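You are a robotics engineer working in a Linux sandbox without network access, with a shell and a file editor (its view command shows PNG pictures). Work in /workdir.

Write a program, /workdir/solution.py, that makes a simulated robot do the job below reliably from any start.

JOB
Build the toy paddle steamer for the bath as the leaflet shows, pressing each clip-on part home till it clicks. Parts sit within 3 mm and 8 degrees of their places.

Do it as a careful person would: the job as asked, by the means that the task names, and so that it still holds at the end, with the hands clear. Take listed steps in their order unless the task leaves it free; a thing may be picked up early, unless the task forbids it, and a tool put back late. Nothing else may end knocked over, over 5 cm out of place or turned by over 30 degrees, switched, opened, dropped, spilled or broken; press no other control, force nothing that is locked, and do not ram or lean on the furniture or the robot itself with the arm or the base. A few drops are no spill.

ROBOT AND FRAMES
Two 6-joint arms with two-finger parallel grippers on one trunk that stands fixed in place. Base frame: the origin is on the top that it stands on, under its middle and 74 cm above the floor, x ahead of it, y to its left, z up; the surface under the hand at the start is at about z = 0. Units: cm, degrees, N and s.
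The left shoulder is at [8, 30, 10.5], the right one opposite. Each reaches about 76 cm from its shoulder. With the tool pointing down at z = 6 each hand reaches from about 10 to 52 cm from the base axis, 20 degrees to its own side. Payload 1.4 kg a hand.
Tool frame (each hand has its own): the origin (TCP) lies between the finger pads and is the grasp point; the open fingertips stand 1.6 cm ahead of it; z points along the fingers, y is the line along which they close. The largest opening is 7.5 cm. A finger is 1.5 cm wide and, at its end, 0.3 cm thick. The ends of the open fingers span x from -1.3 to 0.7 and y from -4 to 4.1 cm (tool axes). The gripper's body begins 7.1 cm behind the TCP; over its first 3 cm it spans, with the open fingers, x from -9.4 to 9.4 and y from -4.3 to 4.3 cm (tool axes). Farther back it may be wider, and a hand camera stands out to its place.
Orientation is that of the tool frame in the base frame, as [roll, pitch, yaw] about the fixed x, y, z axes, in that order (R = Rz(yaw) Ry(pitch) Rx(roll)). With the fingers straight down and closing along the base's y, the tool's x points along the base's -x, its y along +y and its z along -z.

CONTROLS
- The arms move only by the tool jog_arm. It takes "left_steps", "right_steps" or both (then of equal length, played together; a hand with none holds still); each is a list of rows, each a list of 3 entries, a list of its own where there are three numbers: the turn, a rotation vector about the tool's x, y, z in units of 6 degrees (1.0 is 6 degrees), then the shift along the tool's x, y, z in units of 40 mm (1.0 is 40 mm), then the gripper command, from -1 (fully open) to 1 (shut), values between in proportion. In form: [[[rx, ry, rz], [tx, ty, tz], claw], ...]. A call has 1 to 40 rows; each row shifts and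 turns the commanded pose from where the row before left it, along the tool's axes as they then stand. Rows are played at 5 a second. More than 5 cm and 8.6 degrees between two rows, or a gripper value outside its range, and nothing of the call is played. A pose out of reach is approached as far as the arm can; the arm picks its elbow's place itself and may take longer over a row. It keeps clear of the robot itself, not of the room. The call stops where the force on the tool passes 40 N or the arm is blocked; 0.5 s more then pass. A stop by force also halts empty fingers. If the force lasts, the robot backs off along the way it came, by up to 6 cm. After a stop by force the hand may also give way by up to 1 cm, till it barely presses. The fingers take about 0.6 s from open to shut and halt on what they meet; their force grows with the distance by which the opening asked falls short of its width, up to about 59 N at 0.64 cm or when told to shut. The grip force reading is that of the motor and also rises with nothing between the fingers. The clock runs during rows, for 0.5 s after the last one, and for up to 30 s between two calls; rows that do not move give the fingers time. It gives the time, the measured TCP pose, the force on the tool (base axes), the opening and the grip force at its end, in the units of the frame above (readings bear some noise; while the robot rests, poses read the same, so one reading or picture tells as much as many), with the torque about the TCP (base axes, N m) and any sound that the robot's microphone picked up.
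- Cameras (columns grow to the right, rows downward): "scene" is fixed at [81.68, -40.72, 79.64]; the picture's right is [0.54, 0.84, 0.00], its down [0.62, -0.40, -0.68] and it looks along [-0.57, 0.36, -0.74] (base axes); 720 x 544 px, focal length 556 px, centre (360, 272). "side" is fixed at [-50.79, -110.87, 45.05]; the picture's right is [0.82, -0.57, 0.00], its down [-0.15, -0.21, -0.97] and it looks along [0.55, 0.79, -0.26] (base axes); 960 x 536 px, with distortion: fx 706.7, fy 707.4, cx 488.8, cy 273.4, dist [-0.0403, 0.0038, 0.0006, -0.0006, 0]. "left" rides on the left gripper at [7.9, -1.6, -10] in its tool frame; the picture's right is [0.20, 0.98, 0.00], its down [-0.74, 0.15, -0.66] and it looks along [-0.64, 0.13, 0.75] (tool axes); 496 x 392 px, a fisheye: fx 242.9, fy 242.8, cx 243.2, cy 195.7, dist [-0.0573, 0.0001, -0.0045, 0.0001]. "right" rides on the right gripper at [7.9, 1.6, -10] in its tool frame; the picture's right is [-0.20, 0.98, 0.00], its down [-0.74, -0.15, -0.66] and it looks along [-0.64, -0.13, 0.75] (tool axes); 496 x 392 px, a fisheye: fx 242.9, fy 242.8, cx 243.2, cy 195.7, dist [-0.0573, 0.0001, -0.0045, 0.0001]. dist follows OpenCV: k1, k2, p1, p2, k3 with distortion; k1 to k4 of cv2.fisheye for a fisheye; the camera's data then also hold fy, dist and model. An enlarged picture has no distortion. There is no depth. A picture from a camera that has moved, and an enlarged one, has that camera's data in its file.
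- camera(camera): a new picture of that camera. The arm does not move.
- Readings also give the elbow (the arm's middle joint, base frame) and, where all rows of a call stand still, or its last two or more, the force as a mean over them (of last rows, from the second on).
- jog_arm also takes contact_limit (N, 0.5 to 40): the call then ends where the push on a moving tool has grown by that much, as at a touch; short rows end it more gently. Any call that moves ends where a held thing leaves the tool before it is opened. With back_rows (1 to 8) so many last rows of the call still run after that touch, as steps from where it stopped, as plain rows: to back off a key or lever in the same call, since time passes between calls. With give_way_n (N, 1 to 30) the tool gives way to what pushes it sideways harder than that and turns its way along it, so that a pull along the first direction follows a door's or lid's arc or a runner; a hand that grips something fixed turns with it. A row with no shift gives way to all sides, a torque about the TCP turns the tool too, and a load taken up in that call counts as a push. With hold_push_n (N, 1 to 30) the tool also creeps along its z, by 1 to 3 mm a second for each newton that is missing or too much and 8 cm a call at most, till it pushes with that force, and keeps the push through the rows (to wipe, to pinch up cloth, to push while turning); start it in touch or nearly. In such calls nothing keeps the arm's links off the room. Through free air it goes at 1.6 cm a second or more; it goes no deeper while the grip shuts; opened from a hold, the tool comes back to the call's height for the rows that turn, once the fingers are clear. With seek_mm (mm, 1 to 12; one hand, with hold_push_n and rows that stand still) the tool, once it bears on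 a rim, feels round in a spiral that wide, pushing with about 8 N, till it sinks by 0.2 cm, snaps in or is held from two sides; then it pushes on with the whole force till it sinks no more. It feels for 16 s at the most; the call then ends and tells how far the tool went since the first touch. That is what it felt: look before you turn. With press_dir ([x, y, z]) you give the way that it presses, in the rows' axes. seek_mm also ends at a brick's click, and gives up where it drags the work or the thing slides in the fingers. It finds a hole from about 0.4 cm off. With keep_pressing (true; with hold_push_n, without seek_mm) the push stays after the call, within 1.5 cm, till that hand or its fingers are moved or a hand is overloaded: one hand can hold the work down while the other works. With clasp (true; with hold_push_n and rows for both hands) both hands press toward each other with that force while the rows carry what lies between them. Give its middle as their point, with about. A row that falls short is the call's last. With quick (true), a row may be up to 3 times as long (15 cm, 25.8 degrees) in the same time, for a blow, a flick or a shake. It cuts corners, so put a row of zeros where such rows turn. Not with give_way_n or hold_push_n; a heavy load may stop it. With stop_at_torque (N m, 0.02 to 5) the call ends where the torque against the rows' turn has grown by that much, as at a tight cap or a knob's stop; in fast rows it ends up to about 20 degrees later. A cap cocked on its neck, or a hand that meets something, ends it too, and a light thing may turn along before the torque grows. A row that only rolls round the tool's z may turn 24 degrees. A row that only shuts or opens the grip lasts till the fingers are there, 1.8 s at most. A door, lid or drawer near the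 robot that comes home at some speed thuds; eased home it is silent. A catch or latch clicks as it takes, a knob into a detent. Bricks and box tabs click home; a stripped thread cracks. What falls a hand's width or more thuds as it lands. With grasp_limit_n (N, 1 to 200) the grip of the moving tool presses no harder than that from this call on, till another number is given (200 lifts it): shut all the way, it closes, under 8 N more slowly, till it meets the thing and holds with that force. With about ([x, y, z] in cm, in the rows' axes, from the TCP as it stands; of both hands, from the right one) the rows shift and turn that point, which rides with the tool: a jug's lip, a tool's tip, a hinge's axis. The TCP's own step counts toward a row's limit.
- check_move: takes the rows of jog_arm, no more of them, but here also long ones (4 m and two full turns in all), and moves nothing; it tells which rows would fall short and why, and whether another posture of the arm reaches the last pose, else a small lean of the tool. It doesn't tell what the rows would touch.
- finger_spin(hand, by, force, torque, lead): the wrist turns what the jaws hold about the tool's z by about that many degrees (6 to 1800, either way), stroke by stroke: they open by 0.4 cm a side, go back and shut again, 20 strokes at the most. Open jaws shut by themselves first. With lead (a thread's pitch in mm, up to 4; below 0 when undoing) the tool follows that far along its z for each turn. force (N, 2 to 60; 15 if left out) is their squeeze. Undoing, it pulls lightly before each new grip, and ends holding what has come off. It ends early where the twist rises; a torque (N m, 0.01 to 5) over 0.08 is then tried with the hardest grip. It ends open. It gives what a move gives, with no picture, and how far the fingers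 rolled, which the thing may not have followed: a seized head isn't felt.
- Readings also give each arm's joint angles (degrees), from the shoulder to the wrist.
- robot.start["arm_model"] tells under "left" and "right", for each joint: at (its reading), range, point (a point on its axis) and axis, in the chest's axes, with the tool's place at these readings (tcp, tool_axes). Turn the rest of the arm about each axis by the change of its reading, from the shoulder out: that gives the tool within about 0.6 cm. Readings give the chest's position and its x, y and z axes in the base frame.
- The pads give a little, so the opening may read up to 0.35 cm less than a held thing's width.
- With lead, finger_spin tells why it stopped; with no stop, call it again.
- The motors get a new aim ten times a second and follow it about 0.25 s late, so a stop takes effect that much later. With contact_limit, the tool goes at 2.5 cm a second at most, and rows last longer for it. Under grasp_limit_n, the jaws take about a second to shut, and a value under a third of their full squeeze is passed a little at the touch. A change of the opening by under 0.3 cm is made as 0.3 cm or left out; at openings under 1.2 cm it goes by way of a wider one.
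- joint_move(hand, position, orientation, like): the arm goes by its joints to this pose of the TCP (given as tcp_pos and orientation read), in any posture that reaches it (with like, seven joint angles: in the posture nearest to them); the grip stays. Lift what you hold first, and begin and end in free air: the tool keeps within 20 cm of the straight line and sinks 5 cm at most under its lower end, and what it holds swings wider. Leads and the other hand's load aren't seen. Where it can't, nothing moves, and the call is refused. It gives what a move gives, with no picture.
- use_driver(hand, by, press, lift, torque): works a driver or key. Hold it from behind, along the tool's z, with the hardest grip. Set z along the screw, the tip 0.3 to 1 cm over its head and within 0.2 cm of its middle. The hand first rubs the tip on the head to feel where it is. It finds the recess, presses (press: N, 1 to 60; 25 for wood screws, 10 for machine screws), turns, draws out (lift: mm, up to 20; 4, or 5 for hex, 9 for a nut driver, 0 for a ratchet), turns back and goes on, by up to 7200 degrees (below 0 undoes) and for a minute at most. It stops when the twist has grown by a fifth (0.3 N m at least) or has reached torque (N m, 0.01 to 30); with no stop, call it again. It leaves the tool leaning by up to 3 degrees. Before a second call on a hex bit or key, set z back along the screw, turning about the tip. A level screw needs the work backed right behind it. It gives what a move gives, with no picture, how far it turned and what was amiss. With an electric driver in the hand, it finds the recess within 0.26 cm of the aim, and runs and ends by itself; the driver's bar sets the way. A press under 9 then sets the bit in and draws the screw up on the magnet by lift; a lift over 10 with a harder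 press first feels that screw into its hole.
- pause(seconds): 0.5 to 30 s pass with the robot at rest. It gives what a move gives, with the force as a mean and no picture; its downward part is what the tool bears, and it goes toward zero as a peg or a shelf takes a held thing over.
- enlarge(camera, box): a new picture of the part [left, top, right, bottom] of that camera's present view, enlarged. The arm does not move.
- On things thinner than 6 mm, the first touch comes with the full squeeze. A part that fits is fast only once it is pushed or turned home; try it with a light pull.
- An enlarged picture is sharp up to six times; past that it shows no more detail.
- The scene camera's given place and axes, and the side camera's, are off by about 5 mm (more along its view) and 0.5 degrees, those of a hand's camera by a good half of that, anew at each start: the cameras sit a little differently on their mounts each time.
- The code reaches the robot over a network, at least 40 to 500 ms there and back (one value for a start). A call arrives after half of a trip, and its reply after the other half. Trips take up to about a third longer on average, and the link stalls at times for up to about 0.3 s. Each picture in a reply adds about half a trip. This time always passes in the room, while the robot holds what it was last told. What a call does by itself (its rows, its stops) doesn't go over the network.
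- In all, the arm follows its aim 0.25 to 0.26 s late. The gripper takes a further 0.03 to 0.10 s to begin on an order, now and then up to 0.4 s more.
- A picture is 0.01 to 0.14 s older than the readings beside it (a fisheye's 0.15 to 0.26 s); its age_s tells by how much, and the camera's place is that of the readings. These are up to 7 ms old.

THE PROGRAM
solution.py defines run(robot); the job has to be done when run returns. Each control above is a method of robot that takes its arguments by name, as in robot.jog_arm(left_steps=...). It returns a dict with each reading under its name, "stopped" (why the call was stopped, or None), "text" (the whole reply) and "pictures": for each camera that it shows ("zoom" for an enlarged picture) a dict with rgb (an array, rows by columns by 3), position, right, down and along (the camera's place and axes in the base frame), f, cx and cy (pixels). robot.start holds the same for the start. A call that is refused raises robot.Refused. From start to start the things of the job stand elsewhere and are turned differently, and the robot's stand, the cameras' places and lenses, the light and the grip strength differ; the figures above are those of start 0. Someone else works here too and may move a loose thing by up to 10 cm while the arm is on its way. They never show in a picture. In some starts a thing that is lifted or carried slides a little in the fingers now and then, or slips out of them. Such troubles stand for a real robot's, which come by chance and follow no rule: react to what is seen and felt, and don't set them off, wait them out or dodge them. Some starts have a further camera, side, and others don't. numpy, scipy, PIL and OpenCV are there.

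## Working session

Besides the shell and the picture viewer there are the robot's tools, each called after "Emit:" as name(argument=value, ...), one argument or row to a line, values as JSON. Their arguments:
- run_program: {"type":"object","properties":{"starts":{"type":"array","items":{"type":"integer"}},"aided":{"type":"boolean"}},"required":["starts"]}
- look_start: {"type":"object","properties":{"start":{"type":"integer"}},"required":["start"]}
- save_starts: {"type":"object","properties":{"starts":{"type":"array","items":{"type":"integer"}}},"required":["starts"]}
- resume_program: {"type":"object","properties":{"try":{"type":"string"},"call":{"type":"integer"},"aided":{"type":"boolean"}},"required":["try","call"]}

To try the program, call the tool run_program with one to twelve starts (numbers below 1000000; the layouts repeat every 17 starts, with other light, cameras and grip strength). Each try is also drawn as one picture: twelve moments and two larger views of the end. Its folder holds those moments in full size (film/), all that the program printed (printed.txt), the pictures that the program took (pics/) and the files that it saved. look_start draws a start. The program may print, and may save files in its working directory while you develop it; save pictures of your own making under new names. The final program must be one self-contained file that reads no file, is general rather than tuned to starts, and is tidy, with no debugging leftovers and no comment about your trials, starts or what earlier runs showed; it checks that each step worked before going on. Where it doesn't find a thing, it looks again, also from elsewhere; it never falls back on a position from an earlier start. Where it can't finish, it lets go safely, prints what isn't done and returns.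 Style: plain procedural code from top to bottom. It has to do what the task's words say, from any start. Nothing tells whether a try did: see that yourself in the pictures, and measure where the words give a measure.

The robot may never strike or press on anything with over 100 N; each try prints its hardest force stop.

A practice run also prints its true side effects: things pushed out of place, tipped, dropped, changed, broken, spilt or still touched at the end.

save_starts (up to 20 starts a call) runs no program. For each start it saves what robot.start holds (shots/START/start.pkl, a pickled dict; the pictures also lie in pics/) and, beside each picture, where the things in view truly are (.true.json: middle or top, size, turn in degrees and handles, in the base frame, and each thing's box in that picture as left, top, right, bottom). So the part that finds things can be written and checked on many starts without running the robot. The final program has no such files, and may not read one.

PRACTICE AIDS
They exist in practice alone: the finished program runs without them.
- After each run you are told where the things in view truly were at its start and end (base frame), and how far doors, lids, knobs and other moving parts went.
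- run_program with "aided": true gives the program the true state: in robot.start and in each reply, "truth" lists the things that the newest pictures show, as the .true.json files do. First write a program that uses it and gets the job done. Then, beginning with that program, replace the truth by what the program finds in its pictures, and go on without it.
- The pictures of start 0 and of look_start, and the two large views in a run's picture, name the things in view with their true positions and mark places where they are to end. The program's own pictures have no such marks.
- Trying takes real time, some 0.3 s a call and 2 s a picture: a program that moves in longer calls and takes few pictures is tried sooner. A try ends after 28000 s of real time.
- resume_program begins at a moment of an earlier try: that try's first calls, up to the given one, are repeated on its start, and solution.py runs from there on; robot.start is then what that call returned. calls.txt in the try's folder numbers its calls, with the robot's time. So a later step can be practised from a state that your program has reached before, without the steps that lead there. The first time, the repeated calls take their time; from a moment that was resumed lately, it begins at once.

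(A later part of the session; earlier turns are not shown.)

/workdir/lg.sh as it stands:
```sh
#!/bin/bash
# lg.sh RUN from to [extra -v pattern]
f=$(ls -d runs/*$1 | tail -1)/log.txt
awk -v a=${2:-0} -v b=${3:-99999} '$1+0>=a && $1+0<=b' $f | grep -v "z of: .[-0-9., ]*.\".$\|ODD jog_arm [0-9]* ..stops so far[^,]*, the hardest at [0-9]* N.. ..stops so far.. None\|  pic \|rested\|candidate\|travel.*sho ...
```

```bash
cd /workdir && W=200 ./lg.sh 035_start377 688 830 'zzzz' | head -150
```

```text
 688.4 #467 pressed True True
 691.4 #470 locate left reach 0.40 support 0.80 n 263 [-0.48 -0.45 -0.05] [0.23 -0.22 0.19] chi 18.0
 691.4 #471 refit knob support 0.76 n 512 [0.08 0.72 2.8 ] [0.09 -0.01 0.05]
 691.4 #471 IS ON? knob 0.76 free 0.76 colour 0.79 [0.05 0.82 2.52] [0.06 -0.01 0.05] True True
 691.4 #471 RESULT knob True fast True 3
 691.4 #471 saved w08.pkl call 471
 691.4 #471 STEP 8 cabin rss ['203264', '180748']
 691.4 #471 plan cabin take 0.77 (best 0.65) put 1.35 total 2.12 (seat best 1.35) h 1 g 1743 4.90 end 0 1 [41.53 -2.75 5.26] 1.00
 700.2 #473 allowed? every row is in reach
 700.2 #473 hover 0.00 [1.54 1.6 1.6 1.6 1.6 1.6 1.6 1.6 1.6 1.6 ]
 709.1 #477 locate right reach 0.44 support 0.78 n 865 [-0.47 -0.1 -0.02] [0.05 -0.05 -0.08] chi 4.2
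 709.1 #478 refit wheelhouse support 0.79 n 743 [0.18 -0.23 0.1 ] [-0.01 0.18 0.09]
 709.1 #479 refit funnel support 0.85 n 383 [0.32 0.42 -0. ] [-0.02 -0.03 0.08]
 709.1 #480 refit cabin support 0.64 n 741 [0.07 -0.13 -0.29] [0.01 -0.03 0.09]
 709.1 #480 off [-0.1 0.1 1.61] gap 0.53 spare 1.9 True
 713.7 #482 refit cabin support 0.63 n 736 [-0.11 -0.29 0.01] [0.02 -0.05 0.01]
 713.7 #482 off [-0.04 -0.06 -0.25] gap 0.36 spare 2.2 True
 717.6 #484 down 0.50 [0.05 -0.12 0.74] [-0.5 0.8 1.5]
 718.8 #485 down 0.05 [-0.01 -0.08 0.28] [-0.5 0.1 1.9]
 719.8 #486 down 0.00 [0.01 -0.08 0.27] [0.2 -0.3 2.5]
 720.7 #487 at grasp [0.04 -0.1 -0.03] [-0.5 0.3 1.6]
 723.4 #489 closed gap 4.84 width 4.90 56.80 [-5.5 -0.5 0.3]
 724.6 #491 refit cabin support 0.64 n 716 [0. 0.58 -0.04] [-0.04 0.01 -0.08]
 724.6 #491 grip off plan [0.57 0.08 -0.11] [0.13 -0.03 0. ]
 724.6 #491 suited turn 0.01 gap 0.30 free 10.7
 724.6 #491 hover 1.50 [0.61 0.82 1.12 1.4 1.6 1.6 1.6 1.6 1.6 1.6 ]
 736.4 #494 locate right reach 0.42 support 0.74 n 350 [-0.01 0.13 0.15] [0.03 -0.09 -0.04] chi 1.6
 736.4 #494 settled deck 0.82 n 402 [-0.18 0.08 -0.18] [0.06 -0.05 0.08]
 736.4 #495 refit cabin support 0.63 n 716 [-0.17 0.34 -0.06] [0.01 0.02 -0.01]
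 736.4 #495 suited turn 0.01 gap 0.30 free 11.3
 740.2 #497 locate right reach 0.37 support 0.73 n 254 [0.01 -0.62 -0.3 ] [0.15 -0.04 0.26] chi 19.6
 740.2 #497 settled deck 0.82 n 362 [-0.19 0.24 0.11] [0. -0.01 -0.02]
 740.2 #497 align [-0.32 0.89 0.14] [-0.13 0.01 -0.22] [7. 5.4 1.7] [-0.08 -0.09 -0.11 -0.26 0.55 -0.42]
 743.3 #499 locate right reach 0.24 support 0.73 n 257 [-0.02 -0.11 -0.03] [0.02 -0.04 -0.01] chi 1.3
 743.3 #499 settled deck 0.81 n 368 [-0.15 0.3 0.11] [-0. -0.01 -0.02]
 743.3 #499 align [-0.15 0.15 -0.17] [-0. 0.02 -0.15] [6.3 5.7 1.4] [-0.08 -0.21 -0.18 -0.19 0.55 -0.51]
 745.3 #500 down 1.06 [-0.02 -0.01 1.04] [6.7 4.7 2.2]
 746.5 #501 down 0.76 [-0. 0.07 0.7 ] [6.5 4.9 0.9]
 747.7 #502 down 0.46 [-0.02 -0.02 0.35] [6.1 4.4 1.7]
 748.8 #503 down 0.16 [-0.02 0.02 0.19] [5.3 3. 3. ]
 750.1 #504 down -0.14 [-0.02 0.04 0.14] [-0.2 1. 0.9]
 751.3 #505 down -0.44 [-0. -0.02 0.05] [3.6 3.8 9.3]
 751.3 #506 refit cabin support 0.60 n 696 [-0.06 -0.1 -0.1 ] [0.01 0.02 -0.02]
 751.3 #507 boat support 0.78 [-0.07 0.32 -0.06] [0.01 -0.03 -0.06]
 751.3 #507 settled deck 0.84 n 367 [-0.08 -0.27 -0.05] [0. 0.01 -0.02]
 751.3 #507 touch [0.08 -0.04 -0.09] [0.01 -0. 0.09] entry 1.16 aim [0. 0. 0.] [3.6 3.8 9.3]
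 753.8 #508 press 8.00 [-0.02 0. 0.03] [-5.6 -3.1 3. ] low -0.04
 755.0 #509 press 11.50 [-0.06 0.01 -0.05] [-1.5 -0.9 9.6] low -0.04
 756.2 #510 press 15.00 [-0.02 -0.07 -0.13] [1.1 2.3 16.3] low -0.04
 757.4 #511 press 18.50 [-0.03 -0.07 -0.2 ] [-3.1 -1.6 15.2] low -0.04
 758.5 #512 press 22.00 [-0.1 -0.07 -0.34] [-4.8 -3. 18.7] low -0.09
 760.3 #513 press 22.09 [0.07 -0.12 -0.36] [-6.6 -3. 20.2] low -0.09
 763.1 #514 press 22.09 [-0.38 -0.18 -0.49] [0.9 1.3 19.3] low -0.23
 764.8 #515 press 22.09 [-0.14 -0.3 -0.4 ] [-3.6 -1. 19.2] low -0.23
 767.2 #516 press 22.09 [-0.1 0.07 -0.4 ] [-2.9 -1.6 22.2] low -0.23
 769.0 #518 refit cabin support 0.61 n 704 [-0.13 -0.07 -0.08] [0. 0.02 -0.01]
 769.0 #519 boat support 0.75 [0.29 -0.42 -0.04] [0.07 0.09 0.11]
 769.0 #519 settled deck 0.83 n 317 [-0.37 0.06 0.11] [-0.01 0.03 -0.06]
 769.0 #519 pressed False True
 773.3 #522 locate right reach 0.41 support 0.75 n 293 [0.56 -0.85 -0. ] [0.35 0.21 0.09] chi 30.3
 773.3 #523 refit cabin support 0.64 n 735 [-0.3 -0.02 0.31] [0.06 0.07 0.07]
 773.3 #523 IS ON? cabin 0.64 free 0.64 colour 0.83 [-0.32 0.09 0.33] [0.05 0.06 0.08] True False
 773.3 #523 press plan cabin right tool z [0.06 0.04 -1. ] [39.88 33.49 -22.63 74.59 3.21 -102.55]
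 773.3 #523 hover 0.50 [1.08 1.55 1.6 1.6 1.6 1.6 1.6 1.6 1.6 1.6 ]
 781.3 #527 locate right reach 0.41 support 0.78 n 398 [0.06 -0.12 -0.1 ] [0.04 -0.01 0.14] chi 2.1
 781.3 #527 settled cabin 0.64 n 251 [0.02 0.25 0.14] [-0. 0.11 0.06]
 784.5 #529 locate right reach 0.30 support 0.69 n 356 [0.04 -0.08 0.07] [0.11 -0.01 0.02] chi 2.1
 784.5 #529 settled cabin 0.64 n 793 [-0.39 -0.22 0.63] [0.02 0.03 0.15]
 784.5 #529 align 0.15
 787.7 #531 locate right reach 0.23 support 0.68 n 347 [0.01 0.05 -0.04] [0.05 0. 0.03] chi 1.1
 787.7 #531 settled cabin 0.64 n 785 [-0.34 -0.27 0.54] [0.03 0.03 0.14]
 787.7 #531 align 0.10
 789.6 #532 down 0.42 [0.02 -0.09 0.63] [-4.8 -2.6 -1.2]
 790.8 #533 down 0.12 [-0.04 -0.11 0.43] [0. 0.8 2.5]
 791.9 #534 down -0.18 [0. -0.16 0.1 ] [1.1 0.8 2.1]
 793.1 #535 down -0.48 [-0.04 -0.11 0. ] [1.9 2.6 8.3]
 795.1 #536 press 12.00 [-0.17 -0.13 -0.15] [-3. -3. 9.2] low -0.03
 796.4 #537 press 16.00 [-0.32 -0.14 -0.28] [2.4 0.5 17.1] low -0.03
 797.8 #538 press 20.00 [-0.39 -0.07 -0.35] [-1.9 -2.5 20. ] low -0.03
 799.4 #539 press 24.00 [-0.52 -0.16 -0.56] [-1.4 -2.6 21.6] low -0.18
 800.8 #540 press 28.00 [-0.57 -0.21 -0.99] [-1.1 -2.3 24.2] low -0.56
 800.8 #541 ODD jog_arm 541 ['stopped in row 3 (right hand): the force on the tool passed its limit at 40 N (the readings are from after the stop); the commanded pose is now the measured one']
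 804.4 #544 locate right reach 0.40 support 0.77 n 300 [0.08 -0.26 0.06] [0.15 0.23 0.01] chi 6.6
 804.4 #545 refit cabin support 0.66 n 651 [-0.35 -0.52 0.33] [-0. -0.02 0.13]
 804.4 #545 IS ON? cabin 0.66 free 0.66 colour 0.80 [-0.32 -0.52 0.32] [0.01 -0.03 0.13] True False
 804.4 #545 press plan cabin right tool z [0.17 0.12 -0.98] [34.13 39.36 -33.09 71.89 3.07 -3.1 ]
 804.4 #545 hover 0.00 [1.15 1.59 1.6 1.6 1.6 1.6 1.6 1.6 1.6 1.6 ]
 813.0 #549 locate right reach 0.40 support 0.76 n 512 [0.2 0.3 -0.21] [0.04 -0.03 0.12] chi 5.4
 813.0 #549 settled cabin 0.74 n 320 [0.09 0.29 0.75] [-0.01 0.02 0.05]
 816.2 #551 locate right reach 0.36 support 0.71 n 399 [0.01 0.37 -0.05] [0.01 -0.04 0.03] chi 4.2
 816.2 #551 settled cabin 0.71 n 873 [-0.06 -0.28 0.41] [0.02 0.01 0.06]
 816.2 #551 align 0.20
 819.4 #553 locate right reach 0.16 support 0.66 n 399 [-0.1 0.05 -0.11] [-0.05 -0.01 0.04] chi 4.4
 819.4 #553 settled cabin 0.71 n 868 [-0.05 -0.31 0.49] [0.03 0.05 0.08]
 819.4 #553 align 0.23
 822.7 #555 locate right reach 0.22 support 0.65 n 408 [0.07 0.09 0.01] [0.04 0.02 -0.01] chi 1.5
 822.7 #555 settled cabin 0.70 n 872 [-0.02 -0.32 0.5 ] [0.04 0.05 0.07]
 822.7 #555 align 0.16
 826.0 #557 locate right reach 0.11 support 0.65 n 405 [-0. 0.06 -0.01] [0.02 0.01 -0. ] chi 1.0
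 826.0 #557 settled cabin 0.70 n 874 [0.04 -0.4 0.52] [0.04 0.05 0.06]
 826.0 #557 align 0.06
 827.9 #558 down 0.67 [0.04 -0.05 1. ] [-7. -4.1 -2.4]
 829.0 #559 down 0.37 [0.06 -0.09 0.76] [-0.1 0.1 1.9]
```

```bash
cd /workdir && cat p/35_search.py p/55_survey.py
```

```text
# ---------------------------------------------------------------- finding parts in pictures

# The hue, its tolerance and the least saturation of each coloured material.
HUES = dict(blue=(218, 16, 0.35), green=(132, 24, 0.25), red=(359, 11, 0.4), tan=(39, 11, 0.27), cream=(50, 14, 0.22),
            brown=(20, 10, 0.33), yellow=(48, 9, 0.5), teal=(180, 17, 0.35), orange=(25, 9, 0.55),
            purple=(275, 24, 0.2), wood=(30, 10, 0.27))


def rise(x, middle, width):
    return 0.5 + 0.5 * np.tanh((x - middle) / width)


def likeness(image, colour):
    """How much each pixel looks like the material, 0 to 1."""
    rgb = np.clip(image @ np.linalg.inv(OPPONENT).T, 0, 255).reshape(-1, image.shape[-2], 3)
    hue, saturation, value = np.moveaxis(cv2.cvtColor(rgb, cv2.COLOR_RGB2HSV).reshape(image.shape), -1, 0)
    saturation = saturation * value / (value + 8)
    if colour in HUES:
        middle, width, least = HUES[colour]
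        return rise(-np.abs((hue - middle + 180) % 360 - 180), -width, 0.4 * width) * rise(saturation, least, 0.07)
    if colour in ("black", "glass", "none", "hand"):
        return rise(-value, -75, 25) * rise(-saturation * value, -30, 12)
    return rise(-saturation, -0.3, 0.07) * (rise(value, 110, 40) if colour == "white" else rise(value, 35, 15))


def looking(direction):
    """Camera axes with z along the direction."""
    return turn_between([0, 0, 1], unit(direction))


def aimed(view, point, scale, half):
    """The view turned toward a point, at scale pixels per cm there and half pixels to each side."""
    to = point - view["T"][:3, 3]
    T = pose(view["T"][:3, :3] @ looking(to @ view["T"][:3, :3]), view["T"][:3, 3])
    new = dict(T=T, f=scale * norm(to), c=np.array([half, half], float), size=np.array([2 * half + 1] * 2))
    over = int(np.clip(np.ceil(view["f"] / new["f"]), 1, 4))
    fine = (np.arange((2 * half + 1) * over) + 0.5) / over - 0.5
    uv = pixels(view, rays(new, np.stack(np.meshgrid(fine, fine), -1)) @ (view["T"][:3, :3].T @ T[:3, :3]).T)
    new["image"] = cv2.resize(sample(view["image"], uv), tuple(new["size"]), interpolation=cv2.INTER_AREA)
    return new


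def body_points(view, bodies, others, count):
    """A grid of pixels on the bodies, with the colour that each should show."""
    corners = np.vstack([project(view, apply(T, shape["V"])) for shape, T in bodies])
    low, high = np.maximum(corners.min(0), 0), np.minimum(corners.max(0), view["size"] - 1)
    if (high <= low).any():
        return np.zeros((0, 2)), np.zeros(0, int)
    step = np.sqrt(np.prod(high - low) / count)
    uv = np.stack(np.meshgrid(*[np.arange(a + 0.43 * step, b, step) for a, b in zip(low, high)]), -1).reshape(-1, 2)
    depth, colour, _ = cast(view, bodies, uv)
    keep = (colour >= 0) & (depth <= cast(view, others, uv)[0])
    return uv[keep], colour[keep]


def beyond(points, distance):
    """Pixels just outside the outline, with the colour just inside it."""
    outline = points["behind"].any(1) & points["border"]
    side = points["behind"][outline, 1].astype(int)
    uv = points["uv"][outline] + distance * (2 * side[:, None] - 1) * points["across"][outline]
    return uv, points["colour"][outline][np.arange(len(side)), 1 - side]


TEMPLATE_RADIUS = 18
TEMPLATES = {}


def templates(kind):
    """The part's edges and colours as seen from all round: (axes, pixels, edge angles, colours, weights) each."""
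    if kind not in TEMPLATES:
        shape, TEMPLATES[kind] = SHAPES[kind], []
        k = np.arange(160) + 0.5
        z, a = 1 - k / 80, k * 2.39996
        directions = np.c_[np.sqrt(1 - z * z) * np.cos(a), np.sqrt(1 - z * z) * np.sin(a), z]
        if kind in ROUND:
            directions = np.array([ry(a)[:, 2] for a in range(5, 180, 10)])
        elif kind == "shaft":
            directions = np.array([rx(a)[:, 2] for a in range(-85, 5, 10)])
        for direction in directions:
            axes, far = looking(direction), 40.0
            view = dict(T=pose(axes, shape["middle"] - far * direction), f=4 * TEMPLATE_RADIUS * far / shape["radius"],
                        c=np.array([200.0, 200.0]), size=np.array([401, 401]))
            edges = edge_points(view, [(shape, HERE)], (), 120)
            groups = [(edges["uv"], np.angle(edges["across"] @ [1, 1j]), np.where(edges["border"], 1, 0.4), 48, 0.6)]
            for (uv, colour), count, weight in ((body_points(view, [(shape, HERE)], (), 120), 24, 0.3),
                                                (beyond(edges, 10), 16, -0.15)):
                groups.append((uv, colour, np.ones(len(uv)), count, weight))
            chosen = []
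            for uv, what, worth, count, weight in groups:
                pick = np.linspace(0, len(uv) - 1, count).astype(int)
                chosen.append(((uv[pick] - 200) / 4 @ [1, 1j], what[pick], weight * worth[pick] / worth[pick].sum()))
            at, what, weight = zip(*chosen)
            TEMPLATES[kind].append((axes, np.concatenate(at), what[0], np.concatenate(what[1:]),
                                    np.concatenate(weight)))
    return TEMPLATES[kind]


def guesses(view, kind, point, radius, allowed, number):
    """The poses within radius of the point that match the picture best, coarsely."""
    shape = SHAPES[kind]
    scale = TEMPLATE_RADIUS / shape["radius"]
    reach = int(np.ceil(radius * scale / 2)) * 2
    half = reach + TEMPLATE_RADIUS + 6
    small = aimed(view, point, scale, half)
    gx, gy = edge_field(small["image"])
    maps = [cv2.GaussianBlur(cv2.dilate(np.maximum(gx * np.cos(a) + gy * np.sin(a), 0), np.ones((2, 2))), (0, 0), 0.8)
            for a in np.arange(12) * np.pi / 6]
    colours = np.unique(shape["C"])
    maps = np.array(maps + [likeness(small["image"], COLOURS[c]) for c in colours], np.float32)
    side = 2 * half + 1
    grid = np.stack(np.meshgrid(*[np.arange(-reach, reach + 1, 2)] * 2), -1).reshape(-1, 2)
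    grid = grid[norm(grid) <= reach + 1]
    offsets, found = (grid[:, 1] + half) * side + grid[:, 0] + half, []
    spins = np.arange(0, 360, 12)
    turns = np.array([small["T"][:3, :3] @ rz(a) for a in spins])
    for axes, at, angles, colour, weight in templates(kind):
        R = turns @ axes.T
        use = np.flatnonzero(allowed(R) & (R[:, 2, 2] > (0.3 if kind == "deck" else -1.1)))
        if len(use):
            a = np.radians(spins[use])[:, None]
            xy = at * np.exp(1j * a)
            channel = np.c_[np.round((angles + a) * 12 / np.pi).astype(int) % 12,
                            np.tile(12 + np.searchsorted(colours, colour), (len(use), 1))]
            index = (channel * side + np.round(xy.imag).astype(int)) * side + np.round(xy.real).astype(int)
            score = weight.astype(np.float32) @ maps.ravel()[index[:, :, None] + offsets]
            found += zip(score.max(1), R[use], grid[score.argmax(1)])
    chosen = []
    for score, R, uv in sorted(found, key=lambda f: -f[0])[:40 * number]:
        middle = apply(small["T"], rays(small, uv + half) * norm(point - small["T"][:3, 3]))
        T = pose(R, middle - R @ shape["middle"])
        if len(chosen) < number and not any(alike(kind, T, other, 0.3 * shape["radius"], 22) for other in chosen):
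            chosen.append(T)
    return chosen


def symmetries(kind):
    """The turns about a part's middle that leave its look as it is; round parts may also spin freely."""
    half_turns = [rz(0), rz(180)]
    if kind == "ballast":
        return [rz(a) @ rx(b) for a in range(0, 360, 90) for b in (0, 180)]
    if kind == "shaft":
        return [R @ ry(a) for R in half_turns for a in range(0, 360, 30)]
    if kind in ("ring", "barrel"):
        return [rx(0), rx(180)]
    return half_turns if kind in ("motor", "knob", "guard", "wheelhouse") else half_turns[:1]


SYMMETRIES = {kind: np.array(symmetries(kind), float) for kind in SHAPES}


def nearest_twin(kind, T, other):
    """Of the poses that look like T, the one that is turned most like the other."""
    options = T[:3, :3] @ SYMMETRIES[kind]
    if kind in ROUND:
        R = options[np.argmax(options[:, :, 2] @ other[:3, 2])]
        R = turn_between(other[:3, 2], R[:, 2]) @ other[:3, :3]
    else:
        R = options[np.argmax((options * other[:3, :3]).sum((1, 2)))]
    return pose(R, apply(T, SHAPES[kind]["middle"]) - R @ SHAPES[kind]["middle"])


def alike(kind, A, B, move, turn):
    middle = SHAPES[kind]["middle"]
    return (norm(apply(A, middle) - apply(B, middle)) < move
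            and angle(nearest_twin(kind, A, B)[:3, :3] @ B[:3, :3].T) < turn)


def colour_match(view, shape, T, others):
    """The share of the part's pixels that have its colour, less a little for that colour just outside it."""
    def share(uv, colour):
        inside = in_picture(view, uv, 0)
        if inside.sum() < 4:
            return 0.0
        seen, colour = sample(view["image"], uv[inside][None]), colour[inside]
        return sum(likeness(seen[:, colour == c], COLOURS[c]).sum() for c in np.unique(colour)) / len(colour)

    distance = 0.2 * view["f"] / norm(apply(T, shape["middle"]) - view["T"][:3, 3])
    outside = beyond(edge_points(view, [(shape, T)], others, 60), distance)
    return share(*body_points(view, [(shape, T)], others, 150)), share(*outside)


def search(view, kind, point, radius, allowed, others=(), depth=1.0, number=8):
    """The best fit of a part within radius of the point, whose distance from the camera is known to within depth."""
    shape, found = SHAPES[kind], []
    sight = looking(point - view["T"][:3, 3])
    prior = spread(25, 1)
    prior[3:, 3:] = sight @ np.diag(np.array([1.0, 1.0, depth]) ** -2.0) @ sight.T
    for T in guesses(view, kind, point, radius, allowed, number):
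        result = fit(view, [(shape, HERE)], T, prior, 0.25 * shape["radius"], others, count=100, rounds=2)
        found.append((result["support"], result["T"], T))
    best = []
    for _, T, mean in sorted(found, key=lambda f: -f[0])[:(number + 1) // 2]:
        result = fit(view, [(shape, HERE)], T, prior, 0.12 * shape["radius"], others, mean=mean, count=200)
        inside, outside = colour_match(view, shape, result["T"], others)
        plain = kind in ("ballast", "cabin", "mast")
        result["score"] = result["support"] * (0.4 + 0.6 * inside) * (1 if plain else 1 - 0.4 * outside)
        best.append(result)
    return max(best, key=lambda r: r["score"], default=dict(score=0.0, support=0.0, points=0, T=None))


# ---------------------------------------------------------------- finding the loose parts

# The colour by which each part is noticed, and the least area of it in cm2; large parts come first.
MARKS = dict(deck=("tan", 40), shaft=("red", 6), cabin=("white", 12), guard=("yellow", 3), motor=("green", 3),
             funnel=("red", 2), roof=("red", 3), wheelhouse=("teal", 2.5), ring=("orange", 1.2), knob=("yellow", 1),
             flag=("purple", 0.8), barrel=("brown", 0.8), lantern=("black", 1), basket=("black", 1.5),
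             mast=("white", 1.5), ballast=("steel", 2))
CHART_SCALE = 5
CHART = np.moveaxis(np.mgrid[-54:54:1 / CHART_SCALE, -41:19:1 / CHART_SCALE, 0.6:1][..., 0], 0, -1)
FAINT, GOOD, SURE = 0.33, 0.5, 0.6


def likely(kind, thorough=False):
    """A test of which turns a resting part may have."""
    def test(R):
        up = R[:, 2]
        if kind == "shaft":
            return np.abs(up[:, 1]) < 0.4
        if thorough or kind in ROUND:
            return np.ones(len(R), bool)
        lying = dict(guard=[1], knob=[1], flag=[1], wheelhouse=[0, 1], ballast=[0]).get(kind, [])
        return (up[:, 2] > 0.85) | (np.abs(up[:, lying]) > 0.85).any(1)
    return test


@cache
def sides(kind):
    """The planes of a part's convex hull, and their distances from its middle."""
    planes = ConvexHull(SHAPES[kind]["V"]).equations
    return planes[:, :3], -planes[:, 3] - planes[:, :3] @ SHAPES[kind]["middle"]


def middle_of(kind, T):
    return apply(T, SHAPES[kind]["middle"])


def floors(world, point, reach):
    """Height maps of what a part may rest on: without the board's pegs and rails, and with them and the boat."""
    built = world["ground"].copy()
    for part in world["parts"]:
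        kind = part["kind"]
        if part["seated"] and norm((middle_of(kind, part["T"]) - point)[:2]) < SHAPES[kind]["radius"] + reach:
            pile(CORNER, built, apply(part["T"], skin(kind)))
    return (cv2.morphologyEx(world["ground"], cv2.MORPH_OPEN, np.ones((9, 9), np.uint8)),
            cv2.erode(built, np.ones((3, 3), np.uint8)))


def sinking(ground, points, sight):
    """How far the points have to go along the line of sight to rest on the ground."""
    depth = 0.0
    for _ in range(4):
        moved = points + depth * sight
        gap = (moved[:, 2] - ground[cells(CORNER, CELLS, moved)]).min()
        depth += np.clip(gap / -min(sight[2], -0.3), -1.5, 1.5)
    return depth if abs(gap) < 0.1 else np.inf


def rested(world, view, kind, free, others):
    """The fit of a part that rests on what is under it, flat or leaning, if the picture allows it; else nothing."""
    middle, (normals, distances) = middle_of(kind, free["T"]), sides(kind)
    sight = unit(middle - view["T"][:3, 3])
    normals = normals @ free["T"][:3, :3].T
    flat = turn_between(normals[np.argmin(distances + 99 * (normals[:, 2] > -0.98))], -UP)
    grounds = floors(world, middle, SHAPES[kind]["radius"] + 2)
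    for R, tilt in [(flat, 0.1)] * int(angle(flat) < 12) + [(np.eye(3), 3)]:
        T = nudge(free["T"], np.r_[rotvec(R), 0, 0, 0], middle)
        points = apply(T, np.vstack([SHAPES[kind]["V"], skin(kind)[:1500]]))
        depth = min((sinking(ground, points, sight) for ground in grounds), key=abs)
        if abs(depth) < 5:
            result = fit(view, [(SHAPES[kind], HERE)], shift(*depth * sight) @ T,
                         spread((tilt, tilt, 8), (0.3, 0.3, 0.004)), 0.2, others)
            note("   rested", kind, tilt, "%.2f free %.2f" % (result["support"], free["support"]), "depth %.2f%%" % (100 * (middle_of(kind, result["T"]) - middle) @ sight / norm(middle - view["T"][:3, 3])))  #DEV
            if result["support"] > free["support"] - 0.1:
                return result
    return None


def lifted(world, view, kind, T):
    """The pose T, brought nearer along the line of sight where it would sink the part into the table or the board."""
    middle = middle_of(kind, T)
    sight = unit(middle - view["T"][:3, 3])
    ground = cv2.erode(np.minimum(floors(world, middle, 0)[0], BOARD_TOP), np.ones((5, 5), np.uint8))
    return shift(*sight * min(sinking(ground - 0.12, apply(T, SHAPES[kind]["V"]), sight), 0)) @ T


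def outline(view, shape, T):
    """The convex outline of a body in the picture."""
    X = apply(inv(view["T"]) @ T, shape["V"])
    return cv2.convexHull(np.clip(pixels(view, X), -3000, 3000).astype(np.int32)) if X[:, 2].max() > 1 else None


def chart(world, arm, view):
    """The view laid flat on the table, and which of its pixels differ from the top and belong to nothing known."""
    free, places = np.ones(view["size"][::-1], np.uint8), apply(world["boat"], CHART)
    for shape, T in bodies(world) + jaws(arm):
        corners = outline(view, shape, T)
        if corners is not None:
            cv2.fillConvexPoly(free, corners, 0)
    board = edge_points(view, [(SHAPES["board"], world["boat"])], (), 3000)["uv"].astype(int)
    rim = np.zeros_like(free)
    rim[board[:, 1], board[:, 0]] = 1
    free = cv2.erode(free, np.ones((5, 5), np.uint8)) * (1 - cv2.dilate(rim, np.ones((3, 3), np.uint8)))
    uv = project(view, places)
    inside = in_picture(view, uv) & (norm(places - view["T"][:3, 3]) < 2.3 * view["T"][2, 3])
    low = cv2.dilate(world["ground"], np.ones((7, 7), np.uint8))[cells(CORNER, CELLS, places)] < 1.9
    flat = sample(view["image"], uv)
    top = cv2.medianBlur(np.clip(flat * (0.5, 1, 1) + (0, 128, 128), 0, 255).astype(np.uint8), 61)
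    top = (top.astype(np.float32) - np.float32([0, 128, 128])) * np.float32([2, 1, 1])
    apart = rise(norm(flat - top) / (top[..., 0] + 30), 0.16, 0.04)
    return flat, apart, (sample(free, uv) > 0) & inside & low


def overlap(world, kind, T):
    """The greatest share of a part at this pose that would lie within another one that is solid."""
    shares = [0]
    for part in world["parts"]:
        if part["T"] is not None and part["kind"] not in ("hull", "deck"):
            normals, distances = sides(part["kind"])
            points = apply(inv(part["T"]) @ T, skin(kind)[:200]) - SHAPES[part["kind"]]["middle"]
            shares.append((points @ normals.T < distances - 0.1).all(1).mean())
    return max(shares)


def identify(world, arm, kinds, point, reach, thorough=False):
    """Takes a closer look at a point. Gives the score, kind and pose of the part that fits best there."""
    view = hand_view(arm, point, max(SHAPES[kind]["radius"] for kind in kinds) * 1.15 + reach + 0.5)
    others, found = jaws(arm) + bodies(world), [(0, kinds[0], None)]
    for kind in kinds:
        result = search(view, kind, point, reach + 0.35 * SHAPES[kind]["radius"], likely(kind, thorough), others, 1.5)
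        if result["points"] > 50 and result["score"] > 0.3:
            resting = rested(world, view, kind, result, others)
            score = result["score"] * (resting["support"] / result["support"] if resting else 0.8)
            T = lifted(world, view, kind, (resting or result)["T"])
            score *= min(shown(view, kind, T, others) / 0.7, 1) * (1 - min(overlap(world, kind, T), 0.5))
            found.append((score, kind, T))
    score, kind, T = max(found, key=lambda f: f[0])  #DEV
    note("identify", point, [(k, "%.2f" % s) for s, k, _ in found[1:]])  #DEV
    if score > FAINT: show("%s_%.2f" % (kind, score), view, [(SHAPES[kind], T)], others)  #DEV
    return max(found, key=lambda f: f[0])


def loose_parts(world):
    return [part for part in world["parts"] if part["T"] is not None and not part["seated"]]


def missing(world, kind=None):
    return [part for part in world["parts"]
            if part["T"] is None and "grip" not in part and kind in (None, part["kind"])]


def blurred(image, cm):
    small = cv2.resize(image.astype(np.float32), None, fx=0.5, fy=0.5, interpolation=cv2.INTER_AREA)
    return cv2.resize(cv2.GaussianBlur(small, (0, 0), cm * CHART_SCALE / 2), image.shape[::-1])


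def scan(world, arm, thorough=False):
    """Looks for the missing parts in all that the hand's camera sees from where it is. Doubtful finds become leads."""
    view, places = hand_view(arm, apply(camera(arm), [0, -4, 30]), 60), apply(world["boat"], CHART)
    locate(world, arm, view, landmarks_of(world), at_height(view, view["size"] * (0.5, 0.3), 1))
    tried = {colour: np.zeros(CHART.shape[:2], bool) for colour, _ in MARKS.values()}
    flat, apart, free = chart(world, arm, view)
    for kind, (colour, least) in MARKS.items():
        radius = SHAPES[kind]["radius"]
        for _ in range(3):
            wanted = {part["kind"] for part in missing(world) if thorough or part["kind"] != "mast"}
            if kind not in wanted:
                break
            like = likeness(flat, colour)
            share = blurred(like * (free & ~tried[colour]) * (1 if kind == "deck" else apart), 0.55 * radius)
            if colour in HUES and kind != "deck":
                share -= np.maximum(blurred(like * free, 1.5 * radius) - 0.15, 0)
            point = places[np.unravel_index(share.argmax(), share.shape)]
            if share.max() * 2 * np.pi * (0.55 * radius) ** 2 < 0.6 * least:
                break
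            kinds = sorted(k for k in wanted if MARKS[k][0] == colour and SHAPES[k]["radius"] < radius + 1.5)
            points = [point] + [at_height(view, project(view, point), BOARD_TOP + radius)] * (kind == "mast")
            note("candidate", kind, "share %.2f" % share.max())  #DEV
            score, found, T = max((identify(world, arm, kinds, p, 0.8 + 0.15 * radius, thorough) for p in points),
                                  key=lambda f: f[0])
            if score > SURE:
                missing(world, found)[0]["T"] = T
                flat, apart, free = chart(world, arm, view)
            else:
                tried[colour] |= norm(places - point) < min(radius, 2.0)
                if score > FAINT:
                    world["leads"].append((score, found, middle_of(found, T)))


# Postures of the left arm for looking over the table; the right arm's are their mirror images.
LOOKOUTS = np.array([(-45, 8, -8, 80, 0, 0), (-5, 8, -8, 80, 0, 0), (25, -5, 5, 82, 0, 0), (-15, -25, 25, 84, 0, 0),
                     (-65, -25, 25, 84, 0, 0)])
MORE_LOOKOUTS = np.array([(-30, 15, -10, 70, 0, 70), (0, 15, -10, 70, 0, 70), (10, 15, -10, 70, 0, -70),
                          (-25, 15, -10, 70, 0, -70), (-55, 0, 5, 75, 0, -70), (-75, -10, 15, 84, 0, 0),
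                          (40, -25, 25, 84, 0, 0)])
PARK = np.array([85, -10, 5, 82, 0, 0])


def make_way(world, arm):
    """Parks the other arm."""
    for other in world["arms"].values():
        if other is not arm and np.abs(other["aim"] - own_side(other, PARK)).max() > 5:
            travel(world, other, own_side(other, PARK))


def survey(world, arm, lookouts, thorough=False):
    """Looks for the missing parts from one lookout after another."""
    for q in lookouts:
        if missing(world):
            make_way(world, arm)
            travel(world, arm, own_side(arm, q), 0)
            scan(world, arm, thorough)


def view_from_above(world, point, size, choice=0, facing=None):
    """Takes a hand to where its camera has a clear view of a thing of this size at the point. Gives that arm.

    Each higher choice is a view from another side. With facing, the camera is to lie in that direction.
    """
    field, options = room(world), []
    turns = [(lean, sway, roll) for lean in range(5, 56, 10) for sway in (-25, 0, 25) for roll in range(-100, 101, 50)]
    for arm in world["arms"].values():
        q = np.array([gaze(arm, point, far + size, *turn, 20) for turn in turns for far in (20, 25, 30)])
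        q = q[(leeway(arm, q) > 3) & (tool(arm, q)[:, 2, 3] > 10)]
        for each in q[clearance_at(arm, field, q, 0) > 1.5] if len(q) else ():
            to_eye = (tool(arm, each) @ mount(arm))[:3, 3] - point
            line = point + np.linspace(size + 0.5, 14, 15)[:, None] * unit(to_eye)
            slant = 3 * abs(unit(to_eye)[2] - 0.8) if facing is None else 8 * norm(unit(to_eye) - facing)
            blocked = 2 * max(1.5 - clearance(field, line, 0), 0)
            options.append([0.1 * norm(to_eye) + slant + blocked, unit(to_eye), arm, each])
        lookout = LOOKOUTS[2 * (point[1] * SIDE[arm["hand"]] > 30)]
        options.append([20 + norm(point - arm["shoulder"][:3, 3]), UP, arm, own_side(arm, lookout)])
    for _ in range(choice):
        taken = min(options, key=lambda option: option[0])[1]
        for option in options:
            option[0] += 3 * np.exp(-(norm(option[1] - taken) / 0.5) ** 2)
    _, _, arm, q = min(options, key=lambda option: option[0])
    make_way(world, arm)
    travel(world, arm, q, 0)
    locate(world, arm, hand_view(arm, point, 40), landmarks_of(world), point)
    return arm


def plausible(world, kind, point):
    """Tells whether a part may lie at the point: in reach, and on the table, the board or the boat."""
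    under = room(world)["layers"][cells(CORNER, CELLS, point)]
    return (point[0] > 0 and min(norm(point - arm["shoulder"][:3, 3]) for arm in world["arms"].values()) < 62
            and world["ground"][cells(CORNER, CELLS, point)] < 5 and point[2] < under[8] + SHAPES[kind]["radius"] + 3)


def confusable(kind, other):
    """Tells whether two kinds of part have the same colour and about the same size."""
    return MARKS[kind][0] == MARKS[other][0] and abs(SHAPES[kind]["radius"] - SHAPES[other]["radius"]) < 1.5


def sort_out(world, part):
    """Takes a close look at the parts that a missing one may have been mistaken for."""
    for other in loose_parts(world):
        if part["T"] is None and other["kind"] != part["kind"] and confusable(other["kind"], part["kind"]):
            before, point = other["T"], middle_of(other["kind"], other["T"])
            arm = view_from_above(world, point, SHAPES[part["kind"]]["radius"])
            other["T"] = None
            score, found, T = identify(world, arm, [other["kind"], part["kind"]], point, 1.2, True)
            note("SORT OUT", part["kind"], other["kind"], found, score)  #DEV
            if score > GOOD and found == part["kind"]:
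                part["T"] = T
            else:
                other["T"] = before


def follow_leads(world):
    """Takes a close look at each doubtful find, the likeliest first."""
    leads, world["leads"], seen = sorted(world["leads"], key=lambda lead: -lead[0]), [], []
    for score, kind, point in leads:
        known = [middle_of(part["kind"], part["T"]) for part in world["parts"] if part["T"] is not None]
        near = [p for k, p in seen if k == kind]
        if (missing(world, kind) and len(near) < 4 and norm(np.array(known + near) - point).min() > 1.5
                and plausible(world, kind, point)):
            note("lead", kind, score, point)  #DEV
            seen.append((kind, point))
            kinds = sorted({part["kind"] for part in missing(world) if confusable(part["kind"], kind)})
            for choice in range(2):
                arm = view_from_above(world, point, SHAPES[kind]["radius"], choice)
                score, found, T = identify(world, arm, kinds, point, 1.2, True)
                if score > GOOD + 0.05 * (choice == 0):
                    missing(world, found)[0]["T"] = T
                if not FAINT < score <= GOOD + 0.05:
                    break


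def sightings(world, arm, kind, point):
    """Places round the point, on the boat as well, that show the colour or the shape of a lost part."""
    view, colour, radius = hand_view(arm, point, 16), MARKS[kind][0], SHAPES[kind]["radius"]
    like, found = likeness(view["image"], colour), []
    for shape, T in jaws(arm) + [body for body in bodies(world) if COLOURS.index(colour) in body[0]["C"]]:
        corners = outline(view, shape, T)
        if corners is not None:
            cv2.fillConvexPoly(like, corners, 0)
    like[world["ground"][cells(CORNER, CELLS, at_height(view, all_pixels(view), 1))] > 3] = 0
    size = min(radius, 2.5) * view["f"] / norm(point - view["T"][:3, 3])
    heat = cv2.GaussianBlur(like, (0, 0), 0.45 * size) - cv2.GaussianBlur(like, (0, 0), 1.4 * size)
    if colour in ("white", "steel"):
        found = [project(view, middle_of(kind, T)) for T in guesses(view, kind, point, 11, likely(kind, True), 3)]
    while heat.max() > 0.04 and len(found) < 3 + 2 * (colour not in HUES):
        found.append(np.unravel_index(heat.argmax(), heat.shape)[::-1])
        cv2.circle(heat, [int(v) for v in found[-1]], int(1.5 * size), 0, -1)
    ground, places = floors(world, point, 20)[1], []
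    for uv in found:
        line = at_height(view, uv, np.arange(14, -0.1, -0.25)[:, None])
        over = line[:, 2] - ground[cells(CORNER, CELLS, line)]
        places += [line[np.argmax(over < height)] for height in (1.1, radius)[:1 + (kind == "mast")]]
    return [place for place in places if plausible(world, kind, place)]


def set_up(robot, world):
    """Learns where the hands, the boat and the parts are. Tells whether the hands and the boat are known."""
    world.update(robot=robot, parts=[], boat=None, leads=[], snap=0)
    world["arms"] = {hand: make_arm(world, robot, hand) for hand in SIDE}
    left, right = world["arms"].values()
    jog(right, [np.array([0, 0, 5, 70, 0, 0]), own_side(right, PARK)])
    jog(left, [np.array([0, 0, 5, 70, 0, 0])])
    if not calibrate(world, left):
        return False
    world["parts"] += [dict(kind=step["kind"], T=None, seated=False, fast=False, failed=0, moves=0, searches=0,
                            last=None) for step in LEAFLET]
    survey(world, left, LOOKOUTS)
    make_way(world, right)
    if not calibrate(world, right):
        return False
    world["ground"] = fixed_heights(world)
    world["leads"].append((SURE, "mast", apply(world["boat"], MAST_PEG + SHAPES["mast"]["middle"])))
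    survey(world, right, LOOKOUTS)
    follow_leads(world)
    for part in missing(world):
        sort_out(world, part)
    for arm in (right, left):
        survey(world, arm, MORE_LOOKOUTS, True)
        follow_leads(world)
    return True
```

```bash
cd /workdir && cat p/20_shapes.py p/25_parts.py | head -330; ls runs/035_start377/ runs/035_start377/d | head -60
```

```text
# ---------------------------------------------------------------- the shapes, each with its foot at z = 0

STERN = [(-12.8, 0), (-12.51, 2.19), (-11.3, 3.71), (-9.53, 4.3)]
BOW = [(13.09, 0), (11.5, 1.89), (9.0, 3.49), (6.11, 4.3)]


def both_sides(outline):
    return outline + [(x, -y) for x, y in outline if y]


def socket(x, a, b):
    ends, sides = box(a, a + 0.22, -b - 0.22, b + 0.22, 0.4, 1.12, "blue"), box(-a, a, b, b + 0.22, 0.4, 1.12, "blue")
    return [put(s, shift(x, 0, 0)) for s in twice(ends, sides)]


def hull_shape():
    top, aft, fore, beam, inner, slot, half = 3.96, STERN[-1][0], BOW[-1][0], 4.31, 3.9, -0.5, 0.36
    solids = [prism(both_sides(end), 0, top, "blue") for end in (STERN, BOW)]
    solids += [box(aft, fore, -inner, inner, 0, 0.4, "blue")]
    solids += mirrored(box(slot - half, slot + half, inner, beam, 0, 2.75, "blue"), *[
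        slab([(end, 0), (slot + s * half, 0), (slot + s * half, top - 0.35), (slot + s * 0.55, top), (end, top)],
             inner, beam, "blue") for end, s in ((aft, -1), (fore, 1))])
    solids += [pin(x, 0, 0.29, top, top + 1.59, "blue") for x in (-10.9, 9.5)]
    return solids + socket(-6.9, 1.755, 1.555) + socket(3.5, 1.45, 1.45)


def deck_shape():
    top = 0.4
    solids = [prism(both_sides(STERN + BOW), 0, top, "tan")]
    for x in (-4.4, 3.4):
        solids += mirrored(box(x - 0.79, x + 0.79, 4.2, 6.59, 0.04, top, "tan"),
                           pin(x, 5.5, 0.245, top, top + 0.69, "tan", 0.06))
    block = [(0.4 + i * (4.18 - u), j * (1.965 - v)) for i in (1, -1) for j in (1, -1)
             for u, v in ((0, 0.3), (0.03, 0.17), (0.1, 0.08), (0.18, 0.03), (0.3, 0))]
    solids += [prism(block, top, 1.56, "tan"),
               put(lathe([(1.17, top), (1.17, 0.9), (1.0, 0.9), (1.0, top)], "tan"), shift(6.98, 0, 0))]
    return solids + [put(spot(r, "none"), shift(x, 0, top)) for x, r in ((-10.9, 0.34), (-6.9, 0.43), (9.5, 0.34))]


def motor_shape():
    return [box(-1.6, 1.6, -1.4, 1.4, 0, 3.2, "green", 0.13), pin(0, 0, 0.25, 3.2, 5.4, "steel", 0.12)]


def ballast_shape():
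    return [box(-1.29, 1.29, -1.29, 1.29, 0, 2.385, "steel")]


def shaft_shape():
    """The paddle shaft lies along y, with its axis at z = 0."""
    r, half, axle, inside, outside = 0.85, 3.74, 0.3, 4.8, 6.19
    tube = lathe([(axle, -inside), (axle, -half), (r - 0.08, -half), (r, 0.08 - half), (r, half - 0.08),
                  (r - 0.08, half), (axle, half), (axle, inside)], "white")
    disc = lathe([(0, inside), (0.4, inside), (0.4, 5.29), (1.9, 5.29), (1.9, 5.7), (0.4, 5.7), (0.4, outside),
                  (0, outside)], "red", 24)
    blades = [put(box(-2.59, 2.59, inside, outside, -0.1, 0.1, "red"), pose(ry(a))) for a in range(0, 180, 30)]
    return [put(tube, pose(rx(-90)))] + mirrored(put(disc, pose(rx(-90))), *blades)


def mast_shape():
    return [lathe([(0, 1.5), (0.3, 1.5), (0.3, 0), (0.745, 0), (0.745, 1.99), (0.595, 2.45), (0.595, 5.5), (0.345, 5.5),
                   (0.345, 9.11), (0.265, 9.19), (0, 9.19)], "white")]


def lantern_shape():
    return [lathe([(0, 1.4), (0.32, 1.4), (0.32, 0), (0.685, 0), (0.685, 2.08), (0.785, 2.08), (0.785, 3.2),
                   (0.89, 3.2), (0.18, 3.9), (0, 3.9)], ["black"] * 4 + ["cream"] * 2 + ["black"] * 3)]


def barrel_shape():
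    half = [(0, 0), (0.765, 0), (0.835, 0.31), (0.855, 0.6), (0.855, 0.795)]
    return [lathe(half + [(r, 2.6 - z) for r, z in half[::-1]],
                  ["brown"] * 3 + ["black", "brown", "black"] + ["brown"] * 3)]


def knob_shape():
    neck, top, corner = 1.38, 2.8, 0.42
    blade = [(i * (1.4 - corner + corner * np.cos(a)), z + j * corner * (np.sin(a) - 1))
             for i in (1, -1) for z, j in ((neck, -1), (top, 1)) for a in np.radians(np.arange(0, 91, 18))]
    return [lathe([(0, 1.2), (0.36, 1.2), (0.36, 0), (0.6, 0), (0.6, neck), (0, neck)], "yellow"),
            slab(blade, -0.275, 0.275, "yellow")]


def cabin_shape():
    a, b, top = 4.65, 2.45, 2.98
    return ([box(-a, a, -b, b, 0, top, "white"), box(2.26, 3.94, -1.23, 1.23, top, top + 0.7, "white"),
             put(oblong(2 * a - 0.8, 2 * b - 0.8, "none"), pose(rx(180)))]
            + [pin(x, 0, 0.6, top, 4.0, "white", 0.1) for x in (-3.3, -0.3)]
            + twice(*[put(spot(0.43, "glass"), pose(rx(90), (1.7 * k, -b - 0.03, 1.99))) for k in range(-2, 3)]))


def guard_shape():
    arch = [(2.78, 0), (3.0, 0.17), (2.26, 1.16), (1.21, 1.81), (0, 2.04)]
    eye = lathe([(0.29, 0), (0.75, 0), (0.75, 0.78), (0.29, 0.78), (0.29, 0)], "yellow")
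    return [slab(arch + [(-x, z) for x, z in arch[:-1]], -1.15, 1.15, "yellow"),
            put(oblong(5.3, 1.9, "none"), pose(rx(180))),
            lathe([(0.9, 1.6), (0.9, 2.08), (0, 2.08)], "yellow"), pin(0, 0, 0.44, 2.08, 2.98, "yellow")
            ] + twice(put(eye, shift(3.9, 0, 0)), box(2.5, 3.4, -0.45, 0.45, 0, 0.57, "yellow"))


def wheelhouse_shape():
    a, b, top = 1.29, 1.69, 2.38
    return ([box(-a, a, -b, b, 0, top, "teal"), pin(0, 0, 0.395, top, 2.99, "teal"),
             put(oblong(1.8, 2.6, "none"), pose(rx(180)))]
            + twice(put(oblong(1.6, 0.81, "glass"), pose(rx(90), (0, -b - 0.01, 1.59))),
                    put(oblong(2.4, 0.81, "glass"), pose(rz(90) @ rx(90), (a + 0.01, 0, 1.59)))))


def funnel_shape():
    return [lathe([(0.7, 0), (1.0, 0), (1.0, 3.6), (1.045, 3.6), (1.045, 4.6), (0.635, 4.6), (0.635, 3.6),
                   (0.635, 0.07), (0.7, 0)], ["red"] * 2 + ["black"] * 4 + ["red"] * 2)]


def ring_shape():
    return [lathe([(0.675, 0), (1.117, 0), (1.297, 0.196), (1.297, 0.589), (1.117, 0.785), (0.675, 0.785),
                   (0.52, 0.63), (0.52, 0.155), (0.675, 0)], "orange")]


def roof_shape():
    return [lathe([(0, 0.7), (0.45, 0.7), (0.45, 0), (1.79, 0), (1.79, 0.79), (1.07, 1.18), (0.45, 1.43), (0, 1.5)],
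                  "red", 32)]


def basket_shape():
    return [lathe([(0.41, 0), (1.045, 0), (1.045, 0.49), (1.14, 0.49), (1.14, 1.495), (0.84, 1.495), (0.84, 0.49),
                   (0.41, 0.49), (0.41, 0)], "black")]


def flag_shape():
    r = 0.695
    return [lathe([(0, 1.2), (0.4, 1.2), (0.4, 0.08), (0.46, 0), (r, 0), (r, 1.1), (r, 1.19), (r, 1.9), (0.595, 2.0),
                   (0, 2.0)], ["purple"] * 5 + ["none"] + ["purple"] * 3),
            slab([(-0.6, 0.5), (-0.6, 1.9), (-2.99, 1.19)], -0.1, 0.1, "purple")]


MAST_PEG = (33, -10, 0)


def board_shape():
    """The board with its cradle, rails and pegs, in the boat's frame."""
    solids = [box(-39.44, 38.45, -20.97, 8.93, -0.9, 0, "wood"),
              put(oblong(76.42, 28.43, "mat"), shift(-0.5, -6.02, 0))]
    solids += mirrored(*[box(x - 0.78, x + 0.78, 4.39, 5.2, 0, 1.36, "wood") for x in (-8.0, 4.7)])
    solids += [box(x - 0.4, x + 0.4, -1.19, 1.19, 0, 1.36, "wood") for x in (-13.28, 13.58)]
    solids += [box(x - 0.28, x + 0.28, -5.6, 7.55, 0, 0.38, "wood") for x in (-22.8, -19.2)]
    solids += [box(x - 0.4, x + 0.4, -16.35, -11.4, 0, 0.8, "wood") for x in (-8.3, 6.7)]
    pegs = ((-29, -17, 0.4, 0.48), (-35, -17, 0.4, 0.48), (-22, -16, 0.3, 0.48), (-27, -9.5, 0.3, 0.78),
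            (-35, -9.5, 0.25, 0.78), (-35, -2, 0.2, 0.78), (25, -3, 0.5, 0.78), (19.5, -3, 0.5, 0.78),
            (*MAST_PEG[:2], 0.25, 0.78))
    return solids + [pin(x, y, r, 0, high, "wood") for x, y, r, high in pegs]


# A finger in the tool's frame, with its pad at y = 0: z, then its back and front in x and its inside and outside in y.
FINGER = np.array([(1.33, -0.7, 0.61, 0, 0.24), (-1.6, -3.03, 0.76, 0.05, 0.655), (-5.9, -6.9, 1.0, 0.32, 2.3),
                   (-6.6, -9.4, 1.0, 0.37, 2.3)])


def finger_shape():
    rings = [[(x, y, z) for x in (back, front) for y in (inner, outer)] for z, back, front, inner, outer in FINGER]
    return [convex(a + b, "hand") for a, b in zip(rings, rings[1:])]


SHAPES = {name: mesh(solids) for name, solids in dict(
    hull=hull_shape(), deck=deck_shape(), motor=motor_shape(), ballast=ballast_shape(), shaft=shaft_shape(),
    mast=mast_shape(), lantern=lantern_shape(), barrel=barrel_shape(), knob=knob_shape(), cabin=cabin_shape(),
    guard=guard_shape(), wheelhouse=wheelhouse_shape(), funnel=funnel_shape(), ring=ring_shape(), roof=roof_shape(),
    basket=basket_shape(), flag=flag_shape(), board=board_shape()).items()}
FINGERS = {1: mesh(finger_shape()), -1: mesh(mirrored(*finger_shape())[3:])}
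PALM = mesh([box(-9.6, 2.0, -4.4, 4.4, -9, -5.9, "hand")])
ROUND = ("mast", "lantern", "barrel", "funnel", "ring", "roof", "basket")
HERE = np.eye(4)
UP = np.array([0, 0, 1.0])
BOARD_TOP = 0.9

# The leaflet's steps in their order: the part, what takes it, its seat in the boat's frame,
# and how far above the seat it comes free.
LEAFLET = [dict(zip(("kind", "onto", "seat", "entry"), step)) for step in (
    ("motor", "hull", (-6.9, 0, 0.5), 0.62), ("ballast", "hull", (3.5, 0, 0.5), 0.62),
    ("shaft", "hull", (-0.5, 0, 3.05), 1.1),
    ("deck", "hull", (0, 0, 3.96), 1.92),
    ("mast", "hull", (9.5, 0, 4.36), 1.19), ("lantern", "hull", (-10.9, 0, 4.36), 1.19),
    ("barrel", "deck", (6.98, 0, 4.36), 0.5), ("knob", "motor", (-6.9, 0, 4.6), 1.2),
    ("cabin", "deck", (0.4, 0, 4.36), 1.16),
    ("guard", "deck", (-0.5, 5.5, 4.36), 0.69), ("guard", "deck", (-0.5, -5.5, 4.36), 0.69),
    ("wheelhouse", "cabin", (3.5, 0, 7.34), 0.7),
    ("funnel", "cabin", (0.1, 0, 7.34), 1.02), ("funnel", "cabin", (-2.9, 0, 7.34), 1.02),
    ("ring", "guard", (-0.5, 5.5, 6.44), 0.9), ("ring", "guard", (-0.5, -5.5, 6.44), 0.9),
    ("roof", "wheelhouse", (3.5, 0, 9.72), 0.61),
    ("basket", "mast", (9.5, 0, 9.86), 3.69), ("flag", "mast", (9.5, 0, 12.35), 1.2))]


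runs/035_start377/:
calls.txt
d
film
film.png
k
log.txt
pics
printed.txt
solution.py
w00.pkl
w01.pkl
w02.pkl
w03.pkl
w04.pkl
w05.pkl
w06.pkl
w07.pkl
w08.pkl
w09.pkl
w10.pkl
w11.pkl
w12.pkl
w13.pkl

runs/035_start377/d:
001_mount.jpg
002_hull.jpg
003_locate.jpg
004_locate.jpg
005_locate.jpg
006_locate.jpg
007_locate.jpg
008_locate.jpg
009_deck_0.76.jpg
010_roof_0.81.jpg
011_funnel_0.39.jpg
012_shaft_0.69.jpg
013_cabin_0.62.jpg
014_guard_0.74.jpg
015_guard_0.39.jpg
016_knob_0.63.jpg
017_motor_0.63.jpg
018_funnel_0.70.jpg
019_funnel_0.79.jpg
020_ring_0.73.jpg
021_ring_0.71.jpg
022_flag_0.79.jpg
023_barrel_0.75.jpg
024_lantern_0.66.jpg
025_ballast_0.73.jpg
026_locate.jpg
027_locate.jpg
028_locate.jpg
029_basket_0.49.jpg
030_locate.jpg
031_mount.jpg
032_hull.jpg
033_locate.jpg
034_locate.jpg
```

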